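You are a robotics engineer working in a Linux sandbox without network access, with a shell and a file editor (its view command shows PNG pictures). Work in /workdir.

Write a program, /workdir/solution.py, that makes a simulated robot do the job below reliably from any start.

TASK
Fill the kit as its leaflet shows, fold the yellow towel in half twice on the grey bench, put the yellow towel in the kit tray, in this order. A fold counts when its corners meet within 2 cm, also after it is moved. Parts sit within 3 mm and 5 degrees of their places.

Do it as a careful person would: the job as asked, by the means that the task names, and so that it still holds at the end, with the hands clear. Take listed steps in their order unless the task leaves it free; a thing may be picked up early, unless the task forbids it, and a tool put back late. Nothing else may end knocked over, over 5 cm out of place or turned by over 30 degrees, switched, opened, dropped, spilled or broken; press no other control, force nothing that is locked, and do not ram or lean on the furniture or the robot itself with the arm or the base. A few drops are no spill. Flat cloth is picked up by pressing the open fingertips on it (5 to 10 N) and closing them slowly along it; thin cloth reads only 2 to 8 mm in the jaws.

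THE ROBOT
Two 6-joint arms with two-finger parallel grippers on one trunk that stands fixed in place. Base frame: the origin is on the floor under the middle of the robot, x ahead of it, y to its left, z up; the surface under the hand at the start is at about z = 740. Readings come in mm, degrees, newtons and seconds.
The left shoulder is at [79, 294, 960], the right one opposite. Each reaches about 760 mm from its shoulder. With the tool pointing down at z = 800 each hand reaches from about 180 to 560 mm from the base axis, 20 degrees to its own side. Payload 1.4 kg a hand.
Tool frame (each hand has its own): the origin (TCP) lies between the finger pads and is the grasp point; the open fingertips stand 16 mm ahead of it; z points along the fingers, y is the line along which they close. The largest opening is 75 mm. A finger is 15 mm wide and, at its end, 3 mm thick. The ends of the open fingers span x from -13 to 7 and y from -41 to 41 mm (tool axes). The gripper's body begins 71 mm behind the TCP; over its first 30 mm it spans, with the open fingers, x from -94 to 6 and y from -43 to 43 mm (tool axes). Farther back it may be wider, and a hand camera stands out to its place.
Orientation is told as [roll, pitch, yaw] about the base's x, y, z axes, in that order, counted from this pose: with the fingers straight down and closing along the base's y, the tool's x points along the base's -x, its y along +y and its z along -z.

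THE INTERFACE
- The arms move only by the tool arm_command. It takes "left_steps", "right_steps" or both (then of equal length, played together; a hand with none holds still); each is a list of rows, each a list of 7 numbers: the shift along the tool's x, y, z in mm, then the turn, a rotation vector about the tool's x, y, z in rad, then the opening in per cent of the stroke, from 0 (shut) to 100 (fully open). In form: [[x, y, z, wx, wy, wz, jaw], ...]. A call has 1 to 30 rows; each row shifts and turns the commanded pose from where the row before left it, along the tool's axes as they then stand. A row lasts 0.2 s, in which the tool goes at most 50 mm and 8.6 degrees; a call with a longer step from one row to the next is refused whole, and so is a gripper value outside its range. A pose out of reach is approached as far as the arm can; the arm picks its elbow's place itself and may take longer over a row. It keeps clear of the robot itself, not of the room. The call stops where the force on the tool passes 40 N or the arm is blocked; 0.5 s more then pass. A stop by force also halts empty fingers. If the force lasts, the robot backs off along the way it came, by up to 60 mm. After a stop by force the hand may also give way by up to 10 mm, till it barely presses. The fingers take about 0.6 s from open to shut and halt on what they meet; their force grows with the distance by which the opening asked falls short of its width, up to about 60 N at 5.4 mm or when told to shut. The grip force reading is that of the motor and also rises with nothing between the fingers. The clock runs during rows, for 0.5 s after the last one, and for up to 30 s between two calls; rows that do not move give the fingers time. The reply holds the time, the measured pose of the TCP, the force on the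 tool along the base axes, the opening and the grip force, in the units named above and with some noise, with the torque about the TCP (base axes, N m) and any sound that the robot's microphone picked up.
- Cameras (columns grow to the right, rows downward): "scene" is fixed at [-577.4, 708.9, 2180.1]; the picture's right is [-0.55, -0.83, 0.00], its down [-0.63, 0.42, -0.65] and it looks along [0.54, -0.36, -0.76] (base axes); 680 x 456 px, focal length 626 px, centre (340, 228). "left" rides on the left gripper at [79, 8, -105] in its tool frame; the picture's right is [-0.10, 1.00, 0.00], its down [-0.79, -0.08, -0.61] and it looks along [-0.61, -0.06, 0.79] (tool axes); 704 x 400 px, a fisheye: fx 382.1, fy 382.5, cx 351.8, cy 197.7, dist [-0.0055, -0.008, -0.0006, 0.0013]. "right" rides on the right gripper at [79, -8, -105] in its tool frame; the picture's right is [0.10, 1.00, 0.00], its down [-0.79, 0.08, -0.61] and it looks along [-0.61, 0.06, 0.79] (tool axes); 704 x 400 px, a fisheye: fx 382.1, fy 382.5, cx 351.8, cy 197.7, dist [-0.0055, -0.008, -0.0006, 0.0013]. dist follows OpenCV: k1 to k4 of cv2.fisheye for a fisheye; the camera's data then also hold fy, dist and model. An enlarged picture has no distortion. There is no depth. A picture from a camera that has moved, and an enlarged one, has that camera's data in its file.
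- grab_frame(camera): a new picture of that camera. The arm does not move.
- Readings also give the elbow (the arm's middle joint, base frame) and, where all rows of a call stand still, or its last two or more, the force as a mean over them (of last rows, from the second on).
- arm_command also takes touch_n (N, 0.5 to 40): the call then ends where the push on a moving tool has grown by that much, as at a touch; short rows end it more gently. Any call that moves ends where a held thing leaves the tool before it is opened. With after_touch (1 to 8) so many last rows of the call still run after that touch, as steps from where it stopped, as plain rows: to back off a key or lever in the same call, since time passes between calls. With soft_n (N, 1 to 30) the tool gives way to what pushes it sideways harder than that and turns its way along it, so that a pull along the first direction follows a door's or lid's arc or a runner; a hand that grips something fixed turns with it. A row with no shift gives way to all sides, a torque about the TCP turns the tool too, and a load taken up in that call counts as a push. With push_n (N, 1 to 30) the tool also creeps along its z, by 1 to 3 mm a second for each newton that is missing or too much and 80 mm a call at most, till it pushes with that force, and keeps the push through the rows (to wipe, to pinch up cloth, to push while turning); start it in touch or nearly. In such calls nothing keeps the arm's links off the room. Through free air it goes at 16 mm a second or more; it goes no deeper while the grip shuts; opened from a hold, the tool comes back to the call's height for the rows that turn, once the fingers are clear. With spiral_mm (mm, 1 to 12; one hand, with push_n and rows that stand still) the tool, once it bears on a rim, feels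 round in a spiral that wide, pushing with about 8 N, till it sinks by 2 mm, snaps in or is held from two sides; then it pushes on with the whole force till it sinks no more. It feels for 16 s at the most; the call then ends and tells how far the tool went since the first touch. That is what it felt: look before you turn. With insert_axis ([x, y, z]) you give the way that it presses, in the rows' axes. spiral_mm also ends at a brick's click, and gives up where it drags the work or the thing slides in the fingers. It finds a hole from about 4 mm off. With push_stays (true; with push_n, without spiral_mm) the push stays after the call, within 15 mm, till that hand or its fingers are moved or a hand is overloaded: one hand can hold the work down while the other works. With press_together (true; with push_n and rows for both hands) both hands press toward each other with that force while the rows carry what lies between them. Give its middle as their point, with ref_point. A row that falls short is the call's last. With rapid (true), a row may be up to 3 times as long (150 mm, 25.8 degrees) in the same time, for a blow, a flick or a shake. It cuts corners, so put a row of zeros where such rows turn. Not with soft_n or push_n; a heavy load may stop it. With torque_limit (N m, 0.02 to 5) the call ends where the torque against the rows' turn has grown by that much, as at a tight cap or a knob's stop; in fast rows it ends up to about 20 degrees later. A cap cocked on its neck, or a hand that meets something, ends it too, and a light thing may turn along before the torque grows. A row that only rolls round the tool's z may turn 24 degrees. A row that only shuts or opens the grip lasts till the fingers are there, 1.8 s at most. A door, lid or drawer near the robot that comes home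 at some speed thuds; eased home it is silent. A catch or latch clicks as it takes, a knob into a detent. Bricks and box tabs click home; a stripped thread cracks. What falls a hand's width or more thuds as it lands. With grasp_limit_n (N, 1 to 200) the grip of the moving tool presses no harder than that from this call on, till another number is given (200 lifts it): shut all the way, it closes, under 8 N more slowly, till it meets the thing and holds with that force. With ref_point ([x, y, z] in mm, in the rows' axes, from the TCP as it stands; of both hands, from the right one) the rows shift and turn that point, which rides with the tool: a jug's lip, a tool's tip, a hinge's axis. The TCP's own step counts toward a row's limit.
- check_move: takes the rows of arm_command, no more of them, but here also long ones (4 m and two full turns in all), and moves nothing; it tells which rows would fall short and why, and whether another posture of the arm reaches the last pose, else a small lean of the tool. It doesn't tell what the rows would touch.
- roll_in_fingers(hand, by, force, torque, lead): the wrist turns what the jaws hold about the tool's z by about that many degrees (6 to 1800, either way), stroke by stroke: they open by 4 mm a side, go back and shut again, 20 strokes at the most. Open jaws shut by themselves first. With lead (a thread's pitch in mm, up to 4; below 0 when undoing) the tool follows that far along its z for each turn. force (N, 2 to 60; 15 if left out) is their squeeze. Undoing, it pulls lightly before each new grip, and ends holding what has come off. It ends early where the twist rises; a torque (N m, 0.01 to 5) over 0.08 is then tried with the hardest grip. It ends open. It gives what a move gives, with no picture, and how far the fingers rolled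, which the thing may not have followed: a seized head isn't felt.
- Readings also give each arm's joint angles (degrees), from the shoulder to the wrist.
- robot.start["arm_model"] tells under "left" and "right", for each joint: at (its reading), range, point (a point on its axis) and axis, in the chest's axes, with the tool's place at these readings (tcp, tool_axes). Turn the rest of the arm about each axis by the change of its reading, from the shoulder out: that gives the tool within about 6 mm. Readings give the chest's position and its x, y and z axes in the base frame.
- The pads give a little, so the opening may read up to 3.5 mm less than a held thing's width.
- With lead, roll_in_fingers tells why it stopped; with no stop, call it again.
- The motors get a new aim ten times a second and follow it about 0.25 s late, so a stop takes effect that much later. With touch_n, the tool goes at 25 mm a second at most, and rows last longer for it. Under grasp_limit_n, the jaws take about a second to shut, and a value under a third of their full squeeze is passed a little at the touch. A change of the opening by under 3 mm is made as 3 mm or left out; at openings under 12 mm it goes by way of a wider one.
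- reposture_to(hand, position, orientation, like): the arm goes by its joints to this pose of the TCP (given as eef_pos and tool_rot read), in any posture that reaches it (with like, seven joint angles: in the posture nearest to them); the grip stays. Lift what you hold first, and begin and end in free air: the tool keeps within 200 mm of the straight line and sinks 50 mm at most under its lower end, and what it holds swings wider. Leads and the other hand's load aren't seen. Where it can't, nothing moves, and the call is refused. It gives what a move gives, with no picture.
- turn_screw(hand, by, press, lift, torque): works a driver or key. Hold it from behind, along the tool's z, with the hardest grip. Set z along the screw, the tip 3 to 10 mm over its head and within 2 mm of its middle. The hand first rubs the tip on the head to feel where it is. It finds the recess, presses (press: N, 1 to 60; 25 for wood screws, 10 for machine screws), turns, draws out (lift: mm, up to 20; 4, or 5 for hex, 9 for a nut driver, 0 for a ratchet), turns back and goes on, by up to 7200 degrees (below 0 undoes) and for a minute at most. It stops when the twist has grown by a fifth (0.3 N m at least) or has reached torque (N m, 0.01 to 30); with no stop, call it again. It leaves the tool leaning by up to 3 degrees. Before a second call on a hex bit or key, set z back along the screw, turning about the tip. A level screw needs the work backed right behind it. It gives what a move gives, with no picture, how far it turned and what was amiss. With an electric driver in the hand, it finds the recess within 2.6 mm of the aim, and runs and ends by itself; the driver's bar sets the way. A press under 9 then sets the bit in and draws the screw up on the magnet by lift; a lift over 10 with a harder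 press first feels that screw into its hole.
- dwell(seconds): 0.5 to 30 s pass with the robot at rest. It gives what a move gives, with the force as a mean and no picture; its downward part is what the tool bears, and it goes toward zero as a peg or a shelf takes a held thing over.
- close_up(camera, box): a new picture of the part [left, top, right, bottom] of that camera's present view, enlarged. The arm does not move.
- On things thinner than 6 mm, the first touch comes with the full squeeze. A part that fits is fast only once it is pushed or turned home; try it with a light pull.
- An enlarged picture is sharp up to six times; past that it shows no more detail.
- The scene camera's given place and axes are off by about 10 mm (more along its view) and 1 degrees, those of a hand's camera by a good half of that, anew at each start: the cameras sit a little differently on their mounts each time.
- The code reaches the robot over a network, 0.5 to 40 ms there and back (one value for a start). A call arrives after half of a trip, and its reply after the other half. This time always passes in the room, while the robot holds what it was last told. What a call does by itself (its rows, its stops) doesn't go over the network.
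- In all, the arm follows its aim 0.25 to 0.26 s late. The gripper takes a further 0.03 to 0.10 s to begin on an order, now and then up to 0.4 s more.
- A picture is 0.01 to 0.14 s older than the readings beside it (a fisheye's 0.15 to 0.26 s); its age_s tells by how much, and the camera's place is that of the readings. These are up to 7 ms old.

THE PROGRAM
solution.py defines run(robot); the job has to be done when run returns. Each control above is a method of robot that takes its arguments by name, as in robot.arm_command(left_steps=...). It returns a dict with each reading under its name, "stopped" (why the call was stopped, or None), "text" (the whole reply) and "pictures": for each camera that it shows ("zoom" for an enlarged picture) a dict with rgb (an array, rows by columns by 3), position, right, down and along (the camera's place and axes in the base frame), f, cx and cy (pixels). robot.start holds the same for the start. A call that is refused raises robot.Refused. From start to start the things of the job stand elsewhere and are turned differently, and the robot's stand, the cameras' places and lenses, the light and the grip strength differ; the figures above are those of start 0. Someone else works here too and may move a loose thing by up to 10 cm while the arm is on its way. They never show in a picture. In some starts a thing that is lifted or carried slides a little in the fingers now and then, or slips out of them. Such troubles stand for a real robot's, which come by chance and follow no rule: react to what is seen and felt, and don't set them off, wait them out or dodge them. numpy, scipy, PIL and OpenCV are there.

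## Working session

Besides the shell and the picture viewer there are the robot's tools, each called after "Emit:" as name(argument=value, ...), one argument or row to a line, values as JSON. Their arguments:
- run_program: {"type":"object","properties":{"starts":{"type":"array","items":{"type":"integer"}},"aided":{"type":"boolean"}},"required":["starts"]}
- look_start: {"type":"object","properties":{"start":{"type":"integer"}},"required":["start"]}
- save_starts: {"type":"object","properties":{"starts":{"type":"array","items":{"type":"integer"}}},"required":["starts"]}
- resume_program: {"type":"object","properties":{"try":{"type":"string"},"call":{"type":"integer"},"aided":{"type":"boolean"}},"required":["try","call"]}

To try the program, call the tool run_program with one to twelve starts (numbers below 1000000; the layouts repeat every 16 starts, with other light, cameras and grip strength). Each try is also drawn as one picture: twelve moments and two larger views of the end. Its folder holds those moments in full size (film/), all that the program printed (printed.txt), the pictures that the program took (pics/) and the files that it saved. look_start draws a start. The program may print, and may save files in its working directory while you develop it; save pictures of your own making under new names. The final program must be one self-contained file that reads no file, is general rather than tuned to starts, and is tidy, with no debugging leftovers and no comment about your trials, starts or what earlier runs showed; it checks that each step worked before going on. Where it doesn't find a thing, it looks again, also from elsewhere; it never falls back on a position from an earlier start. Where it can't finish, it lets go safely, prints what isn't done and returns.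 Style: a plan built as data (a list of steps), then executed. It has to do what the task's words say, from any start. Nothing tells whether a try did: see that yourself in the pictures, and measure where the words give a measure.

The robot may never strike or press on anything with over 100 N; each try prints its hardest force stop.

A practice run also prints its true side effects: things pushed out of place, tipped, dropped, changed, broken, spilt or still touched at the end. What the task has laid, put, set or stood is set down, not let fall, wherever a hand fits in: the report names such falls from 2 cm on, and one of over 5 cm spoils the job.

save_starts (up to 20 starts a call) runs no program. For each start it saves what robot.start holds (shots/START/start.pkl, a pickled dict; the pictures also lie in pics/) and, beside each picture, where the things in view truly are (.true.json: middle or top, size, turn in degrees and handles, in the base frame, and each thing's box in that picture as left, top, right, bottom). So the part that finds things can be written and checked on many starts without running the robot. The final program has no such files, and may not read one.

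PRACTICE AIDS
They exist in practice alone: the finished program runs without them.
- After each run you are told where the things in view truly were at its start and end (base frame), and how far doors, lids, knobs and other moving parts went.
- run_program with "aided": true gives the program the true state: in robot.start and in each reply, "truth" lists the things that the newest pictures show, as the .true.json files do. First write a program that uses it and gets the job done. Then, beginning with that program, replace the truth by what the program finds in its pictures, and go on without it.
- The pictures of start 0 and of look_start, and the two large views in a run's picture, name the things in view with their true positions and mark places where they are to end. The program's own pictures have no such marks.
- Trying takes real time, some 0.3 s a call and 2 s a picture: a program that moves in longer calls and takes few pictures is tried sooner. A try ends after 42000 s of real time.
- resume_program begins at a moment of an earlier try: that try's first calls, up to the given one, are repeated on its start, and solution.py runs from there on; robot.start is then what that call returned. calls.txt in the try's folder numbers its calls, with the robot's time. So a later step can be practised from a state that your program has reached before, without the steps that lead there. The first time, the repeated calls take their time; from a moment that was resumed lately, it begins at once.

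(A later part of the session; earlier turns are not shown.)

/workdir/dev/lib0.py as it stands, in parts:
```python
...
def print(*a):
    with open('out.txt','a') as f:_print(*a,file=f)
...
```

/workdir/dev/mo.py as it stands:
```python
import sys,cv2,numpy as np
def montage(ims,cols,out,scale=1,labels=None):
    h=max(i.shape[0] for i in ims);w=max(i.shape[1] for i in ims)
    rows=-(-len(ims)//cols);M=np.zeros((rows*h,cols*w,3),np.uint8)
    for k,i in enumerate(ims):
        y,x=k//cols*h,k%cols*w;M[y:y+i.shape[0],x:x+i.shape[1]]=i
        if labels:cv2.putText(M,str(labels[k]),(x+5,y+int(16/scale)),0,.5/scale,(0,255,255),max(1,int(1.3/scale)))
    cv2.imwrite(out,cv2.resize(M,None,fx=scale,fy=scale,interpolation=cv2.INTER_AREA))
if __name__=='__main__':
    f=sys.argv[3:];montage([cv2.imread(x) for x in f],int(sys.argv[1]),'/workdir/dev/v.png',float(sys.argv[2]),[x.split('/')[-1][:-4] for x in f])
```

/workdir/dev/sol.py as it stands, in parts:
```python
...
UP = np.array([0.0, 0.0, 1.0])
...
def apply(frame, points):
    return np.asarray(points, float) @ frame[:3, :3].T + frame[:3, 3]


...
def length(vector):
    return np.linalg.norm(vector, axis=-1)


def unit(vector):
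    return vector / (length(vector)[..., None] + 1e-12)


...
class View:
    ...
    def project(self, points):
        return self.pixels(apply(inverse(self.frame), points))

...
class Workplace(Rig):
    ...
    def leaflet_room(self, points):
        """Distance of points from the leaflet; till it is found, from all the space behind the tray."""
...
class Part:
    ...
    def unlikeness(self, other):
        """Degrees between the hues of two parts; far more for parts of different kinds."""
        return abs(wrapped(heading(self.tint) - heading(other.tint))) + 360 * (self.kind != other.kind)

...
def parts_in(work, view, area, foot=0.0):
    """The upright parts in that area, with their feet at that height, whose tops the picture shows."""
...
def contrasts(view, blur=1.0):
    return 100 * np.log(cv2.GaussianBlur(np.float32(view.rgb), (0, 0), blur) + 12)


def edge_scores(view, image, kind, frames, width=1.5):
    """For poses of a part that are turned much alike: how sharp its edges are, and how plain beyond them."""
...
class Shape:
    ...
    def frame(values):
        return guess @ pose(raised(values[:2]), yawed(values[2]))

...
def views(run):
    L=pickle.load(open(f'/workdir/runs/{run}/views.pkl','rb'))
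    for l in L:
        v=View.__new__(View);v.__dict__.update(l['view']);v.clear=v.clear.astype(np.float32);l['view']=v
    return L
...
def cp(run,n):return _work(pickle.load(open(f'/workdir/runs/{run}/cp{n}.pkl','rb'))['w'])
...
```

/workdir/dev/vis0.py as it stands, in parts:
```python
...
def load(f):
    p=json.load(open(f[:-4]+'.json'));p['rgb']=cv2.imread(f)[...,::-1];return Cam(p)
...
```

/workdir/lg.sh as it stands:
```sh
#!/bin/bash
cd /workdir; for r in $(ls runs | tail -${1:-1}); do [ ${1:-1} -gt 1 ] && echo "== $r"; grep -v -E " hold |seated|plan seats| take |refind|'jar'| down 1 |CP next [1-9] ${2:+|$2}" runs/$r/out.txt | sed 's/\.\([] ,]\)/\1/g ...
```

Emit:
run_program(
  starts=[12,13,14],
  aided=true,
)

```text
start 12: the program ran to its end; ended at 748 s after 331 calls; force stops 0; side effects: none; picture: runs/091_start12/film.png
truly, at the start (base frame, mm): red plum stamp middle [544.0, -384.0, 760.0], turned -145.0 degrees; blue wave stamp middle [236.0, -366.0, 760.0], turned -152.0 degrees; green pine stamp middle [437.0, -390.0, 760.0], turned 10.0 degrees; purple iris stamp middle [486.0, -334.0, 760.0], turned -20.0 degrees; red ink jar middle [313.0, -261.0, 760.0], turned 162.0 degrees; blue ink jar middle [334.0, -370.0, 760.0], turned -70.0 degrees; green ink jar middle [480.0, -277.0, 760.0], turned 2.0 degrees; yellow towel middle [368.0, 324.0, 759.0], its own corners [[394.0, 341.0, 741.0], [380.0, 239.0, 746.0], [397.0, 271.0, 793.0], [275.0, 432.0, 741.0]], 26% lying open; grey bench top [535.0, 80.0, 740.0], turned 90.0 degrees; kit tray top [449.0, -105.0, 745.0], turned 90.0 degrees; kit tray middle [395.0, -105.0, 753.0], turned -90.0 degrees
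truly, at the end (base frame, mm): red plum stamp middle [264.0, -316.0, 765.0], turned -91.0 degrees; blue wave stamp middle [263.0, -369.0, 765.0], turned -91.0 degrees; green pine stamp middle [263.0, -421.0, 765.0], turned -91.0 degrees; purple iris stamp middle [262.0, -473.0, 765.0], turned -91.0 degrees; red ink jar middle [315.0, -332.0, 765.0], turned 162.0 degrees; blue ink jar middle [314.0, -395.0, 765.0], turned -26.0 degrees; green ink jar middle [313.0, -459.0, 765.0], turned -89.0 degrees; yellow towel middle [392.0, 53.0, 754.0], its own corners [[421.0, 12.0, 741.0], [422.0, 248.0, 741.0], [441.0, 104.0, 741.0], [373.0, -112.0, 753.0]], 39% lying open; grey bench top [535.0, 80.0, 740.0], turned 90.0 degrees; kit tray top [454.0, -397.0, 745.0], turned 89.0 degrees; kit tray middle [400.0, -396.0, 753.0], turned -91.0 degrees; kit leaflet middle [728.0, -167.0, 873.0], turned -96.0 degrees

start 13: the program ran to its end; ended at 824 s after 372 calls; force stops 0; side effects: none; picture: runs/091_start13/film.png
truly, at the start (base frame, mm): red plum stamp middle [718.0, -157.0, 760.0], turned -113.0 degrees; blue wave stamp middle [350.0, -208.0, 760.0], turned 11.0 degrees; green pine stamp middle [687.0, -241.0, 760.0], turned -31.0 degrees; purple iris stamp middle [463.0, -267.0, 760.0], turned -54.0 degrees; red ink jar middle [565.0, -260.0, 760.0], turned 40.0 degrees; blue ink jar middle [496.0, -368.0, 760.0], turned 31.0 degrees; green ink jar middle [362.0, -284.0, 760.0], turned -12.0 degrees; yellow towel middle [428.0, 282.0, 761.0], its own corners [[457.0, 287.0, 741.0], [433.0, 188.0, 755.0], [425.0, 210.0, 794.0], [332.0, 401.0, 741.0]], 28% lying open; grey bench top [585.0, 130.0, 740.0], turned 90.0 degrees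; kit tray top [499.0, -55.0, 745.0], turned 90.0 degrees; kit tray middle [445.0, -55.0, 753.0], turned -90.0 degrees
truly, at the end (base frame, mm): red plum stamp middle [313.0, -274.0, 765.0], turned -90.0 degrees; blue wave stamp middle [313.0, -326.0, 765.0], turned -91.0 degrees; green pine stamp middle [312.0, -378.0, 765.0], turned -91.0 degrees; purple iris stamp middle [311.0, -430.0, 765.0], turned -91.0 degrees; red ink jar middle [364.0, -289.0, 765.0], turned -52.0 degrees; blue ink jar middle [363.0, -352.0, 765.0], turned 134.0 degrees; green ink jar middle [362.0, -416.0, 765.0], turned 1.0 degrees; yellow towel middle [407.0, 41.0, 743.0], its own corners [[537.0, -34.0, 763.0], [595.0, 156.0, 745.0], [271.0, 212.0, 750.0], [267.0, -74.0, 744.0]], 84% lying open; grey bench top [585.0, 130.0, 740.0], turned 90.0 degrees; kit tray top [502.0, -354.0, 745.0], turned 89.0 degrees; kit tray middle [448.0, -354.0, 753.0], turned -91.0 degrees

start 14: the program ran to its end; ended at 161 s after 63 calls; force stops 0; side effects: none; picture: runs/091_start14/film.png
truly, at the start (base frame, mm): red plum stamp middle [508.0, -364.0, 760.0], turned 20.0 degrees; blue wave stamp middle [716.0, -202.0, 760.0], turned -113.0 degrees; green pine stamp middle [366.0, -326.0, 760.0], turned -123.0 degrees; purple iris stamp middle [332.0, -246.0, 760.0], turned 19.0 degrees; red ink jar middle [454.0, -298.0, 760.0], turned 61.0 degrees; blue ink jar middle [425.0, -220.0, 760.0], turned 34.0 degrees; green ink jar middle [284.0, -323.0, 760.0], turned 16.0 degrees; yellow towel middle [472.0, 237.0, 761.0], its own corners [[501.0, 253.0, 742.0], [480.0, 156.0, 746.0], [487.0, 171.0, 790.0], [400.0, 325.0, 741.0]], 25% lying open; grey bench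 top [585.0, 130.0, 740.0], turned 90.0 degrees; kit tray top [499.0, -55.0, 745.0], turned 90.0 degrees; kit tray middle [445.0, -55.0, 753.0], turned -90.0 degrees
truly, at the end (base frame, mm): red plum stamp middle [508.0, -364.0, 760.0], turned 20.0 degrees; blue wave stamp middle [716.0, -202.0, 760.0], turned -113.0 degrees; green pine stamp middle [366.0, -326.0, 760.0], turned -123.0 degrees; purple iris stamp middle [332.0, -246.0, 760.0], turned 19.0 degrees; red ink jar middle [454.0, -298.0, 760.0], turned 61.0 degrees; blue ink jar middle [425.0, -220.0, 760.0], turned 34.0 degrees; green ink jar middle [284.0, -323.0, 760.0], turned 16.0 degrees; yellow towel middle [472.0, 237.0, 761.0], its own corners [[501.0, 253.0, 742.0], [480.0, 156.0, 746.0], [487.0, 171.0, 790.0], [400.0, 325.0, 741.0]], 25% lying open; grey bench top [585.0, 130.0, 740.0], turned 90.0 degrees; kit tray top [499.0, -55.0, 745.0], turned 90.0 degrees; kit tray middle [445.0, -55.0, 753.0], turned -90.0 degrees; kit leaflet middle [743.0, 60.0, 873.0], turned -88.0 degrees
```

```bash
cd /workdir && ./lg.sh 3 "hung|laid|lying end| over |pinned"
```

```text
== 091_start12
150: kit 0
163: CP next 10 make_room t 237.7 224
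166: shape 0.27 [-42 442] -17 [222 145] 37 [[-1,446,1],[-15,344,6],[2,376,53],[-120,537,1]]
166: trail ['left', [-121.7, 519.6]]
172: shut 2.7, 4 29.8, 205 [[-1,446,1],[-15,344,7],[0,380,54],[-108,520,1]]
180: CP next 10 mark t 282.6 309
185: shape 0.59 [-29 183] -24 [241 307] 73 [[64,266,16],[-67,352,1],[-10,186,4],[-13,2,16]]
185: pair 4.58 [-13.1 -3.8 112.1 248.5] True
192: STOP stopped in row 11 left hand: the held thing left the tool; the commanded pose is now the measured one
193: shut 2.6, 2 3.1, 0 [[89,275,6],[-60,350,1],[-14,199,16],[-4,14,20]]
196: taut 329.19 300.69
202: CP next 10 mark t 340.2 419
205: shape 0.83 [-17 176] 3 [268 333] 36 [[-116,334,1],[101,339,14],[124,15,1],[-132,40,1]]
205: pair 1.31 [104.9 41.7 91.1 317.3] True
212: shut 3.4, 2 2.6, 1 [[-117,335,1],[92,329,11],[107,22,1],[-131,43,1]]
214: taut 299.45 286.90
220: CP next 10 mark t 399.1 531
225: shape 1.02 [5 167] 0 [314 334] 16 [283 329 311 333] ['93/-1', '128/1', '95/-1', '97/4'] [[160,333,7],[-153,327,1],[-153,-1,4],[137,32,19]]
225: pair 1.68 [139.5 314.2 -124.3 313.5] False
225: pair 2.16 [-134.5 303.3 -136.3 24.6] True
232: shut 6.1, 2 5.4, 1 [[143,340,6],[-131,308,36],[-137,2,22],[128,36,19]]
235: taut 319.59 295.56
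241: CP next 10 mark t 459.1 633
246: shape 1.01 [22 180] 3 [311 333] 15 [287 327 314 330] ['85/5', '136/-0', '92/1', '92/5'] [[164,355,5],[-148,328,1],[-130,5,1],[158,51,20]]
246: pair 1.06 [144.4 334.9 -117.1 317.4] False
246: pair 1.15 [-126.8 306.5 -112.5 34.3] True
253: shut 2.0, 2 3.2, 1 [[155,352,5],[-118,306,29],[-104,12,13],[145,48,20]]
255: taut 291.21 274.38
259: REACH ['left hand o: row 3 row 3: the arm would meet the other arm; short by 9.0 mm and 1.0 degrees']
261: CP next 10 mark t 522.9 739
262: RESYNC 27.16, 5.04
269: shape 0.99 [15 169] 1 [309 328] 16 [308 299 314 319] ['87/-0', '132/1', '91/2', '96/4'] [[162,341,4],[-151,318,1],[-139,1,2],[144,34,21]]
269: pair 1.04 [-133.4 293.9 -122.5 28.3] True
276: shut 3.6, 3 3.2, 1 [[137,349,5],[-134,302,36],[-114,8,11],[131,43,21]]
278: taut 291.88 280.52
284: CP next 10 mark t 592.6 846
291: shape 1.0 [14 172] 1 [310 331] 16 [278 337 315 317] ['97/-2', '119/4', '94/1', '87/5'] [[160,342,6],[-153,323,1],[-141,7,3],[144,37,21]]
291: pair 0.83 [139.9 325.3 -123.7 310.6] False
291: pair 1.10 [-133.7 299.7 -125.2 35.2] True
298: shut 5.3, 3 3.1, 2 [[153,342,4],[-136,318,12],[-116,12,13],[132,36,21]]
300: taut 293.24 279.67
306: CP next 10 mark t 667.1 962
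314: shape 0.02 [146 26] 49 [103 35] 17 [62 49 92 0] ['9/-15', '133/-2', '66/-10', '9/-15'] [[179,322,6],[-135,325,1],[-146,9,3],[145,18,21]]
314: trail ['left', [156.5, 74.3]]
322: STOP stopped in row 11 left hand: the held thing left the tool; the commanded pose is now the measured one
323: shut 2.4, 2 21.9, 206 [[214,269,5],[-98,318,1],[-115,-6,2],[155,45,22]]
330: CP next 10 mark t 747.2 1059
330: FAIL spread the towel the towel does not lie flat yet
331: CP next 10 spread_towel t 748.2 1060
331: real time 1060
== 091_start13
114: plan resting_places 40.00
149: plan resting_places 48.00
187: kit 0
202: CP next 10 make_room t 315.9 286
207: shape 0.28 [-37 345] -22 [222 143] 36 [[12,342,1],[-12,243,15],[-20,265,54],[-113,456,1]]
207: trail ['left', [68.1, 362.6]]
213: shut 4.0, 2 29.7, 203 [[18,343,1],[-16,243,19],[-12,271,49],[-103,467,1]]
221: CP next 10 mark t 373.0 394
223: shape 0.38 [-29 65] -5 [148 329] 57 [[-10,-30,5],[35,83,1],[-21,236,1],[-93,131,1]]
223: pair 3.62 [13.1 -76.2 3.3 199] True
230: STOP stopped in row 11 right hand: the held thing left the tool; the commanded pose is now the measured one
231: shut 2.6, 0 3.0, 0 [[-4,-40,16],[35,83,1],[-25,227,1],[-92,132,1]]
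235: taut 349.40 338.05
241: CP next 10 mark t 434.2 541
247: shape 0.37 [-95 116] -4 [152 370] 75 [[-183,-3,1],[13,78,1],[-116,305,1],[-5,177,1]]
247: trail ['right', [-5.4, 81.5]]
255: shut 21.4, 199 2.6, 0 [[-183,-3,1],[-19,81,2],[-116,306,1],[-4,177,1]]
263: CP next 10 mark t 513.4 667
269: shape 0.36 [-33 94] -10 [103 348] 58 [[-3,182,15],[-50,-84,16],[-101,191,20],[-14,280,2]]
269: pair 3.55 [-24.3 -43 27.1 216.4] True
277: shut 3.0, 1 3.3, 0 [[-9,181,8],[-68,-69,30],[-104,186,21],[-24,271,9]]
281: taut 331.91 307.88
287: CP next 10 mark t 585.0 803
290: shape 0.64 [-132 113] 38 [294 305] 106 [[-209,194,6],[-176,-72,3],[78,82,1],[-127,317,1]]
290: pair 0.62 [50.3 89.7 -121.8 288.2] True
298: shut 5.0, 1 3.0, -1 [[-246,127,-132],[-184,-77,1],[63,69,11],[-143,296,2]]
299: REACH ['left hand o: row 9 row 9: the arm would meet the other arm; short by 15.0 mm and 3.0 degrees']
300: REACH ['left hand o: row 2 row 2: the arm would meet the other arm; short by 5.0 mm and 1.0 degrees']
301: REACH ['left hand o: row 1 row 1: the arm would meet the other arm; short by 47.0 mm and 8.0 degrees']
301: taut 283.95 249.49
302: STOP stopped in row 1 left hand: the arm was blocked arm near the other arm; the commanded pose is now the measured one
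302: REACH ['left hand o: row 1 row 1: the arm would meet the other arm; short by 14.0 mm and 2.0 degrees', 'right hand n: row 1 row 1: the arm would meet the other arm; short by 8.0 mm and 
303: REACH ['left hand o: row 1 row 1: the arm would meet the other arm; short by 16.0 mm and 3.0 degrees']
306: REACH ['right hand n: row 3 row 3: joint 4 at its end 1 is at the shoulder; short by 9.0 mm and 6.0 degrees']
308: CP next 10 mark t 643.2 893
310: RESYNC 20.51, 1.48
312: RESYNC 81.53, 10.13
317: shape 0.52 [-106 110] 30 [209 288] 56 [[-254,179,-74],[-124,-66,1],[90,68,1],[-131,262,18]]
317: trail ['left', [-88.4, 264.5]]
323: shut 2.6, 2 21.8, 206 [[-266,191,-58],[-127,-65,1],[87,74,1],[-134,255,26]]
331: CP next 10 mark t 707.8 982
333: shape 0.56 [-27 124] 48 [244 247] 46 [[-134,144,4],[-40,294,12],[30,206,4],[-17,-65,3]]
333: pair 5.50 [-39.8 266.3 -156 119.3] True
341: STOP stopped in row 10 left hand: the held thing left the tool; the commanded pose is now the measured one
342: shut 2.3, 1 4.0, 3 [[-125,130,11],[-28,278,5],[31,207,4],[-17,-65,3]]
344: taut 210.61 196.31
348: REACH ['left hand o: row 2 row 2: the arm would meet the other arm; short by 13.0 mm and 4.0 degrees', 'right hand n: row 2 row 2: the arm would meet the other arm; short by 6.0 mm and 
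350: CP next 10 mark t 761.4 1085
355: shape 0.83 [-9 93] -4 [314 261] 32 [[-167,47,10],[-171,230,6],[156,217,4],[82,-69,16]]
355: pair 1.17 [131.6 200.7 -144.6 212.7] False
355: pair 2.72 [95.7 -49.5 138.2 192.5] True
363: shut 2.6, 3 4.3, 1 [[-158,39,8],[-166,225,7],[127,214,3],[87,-66,17]]
365: taut 262.67 249.28
371: CP next 10 mark t 822.7 1207
371: FAIL spread the towel the towel does not lie flat yet
372: CP next 10 spread_towel t 823.7 1207
372: real time 1207
== 091_start14
62: FAIL find the kit's parts 1 of the kit's parts could not be found
63: real time 129
```

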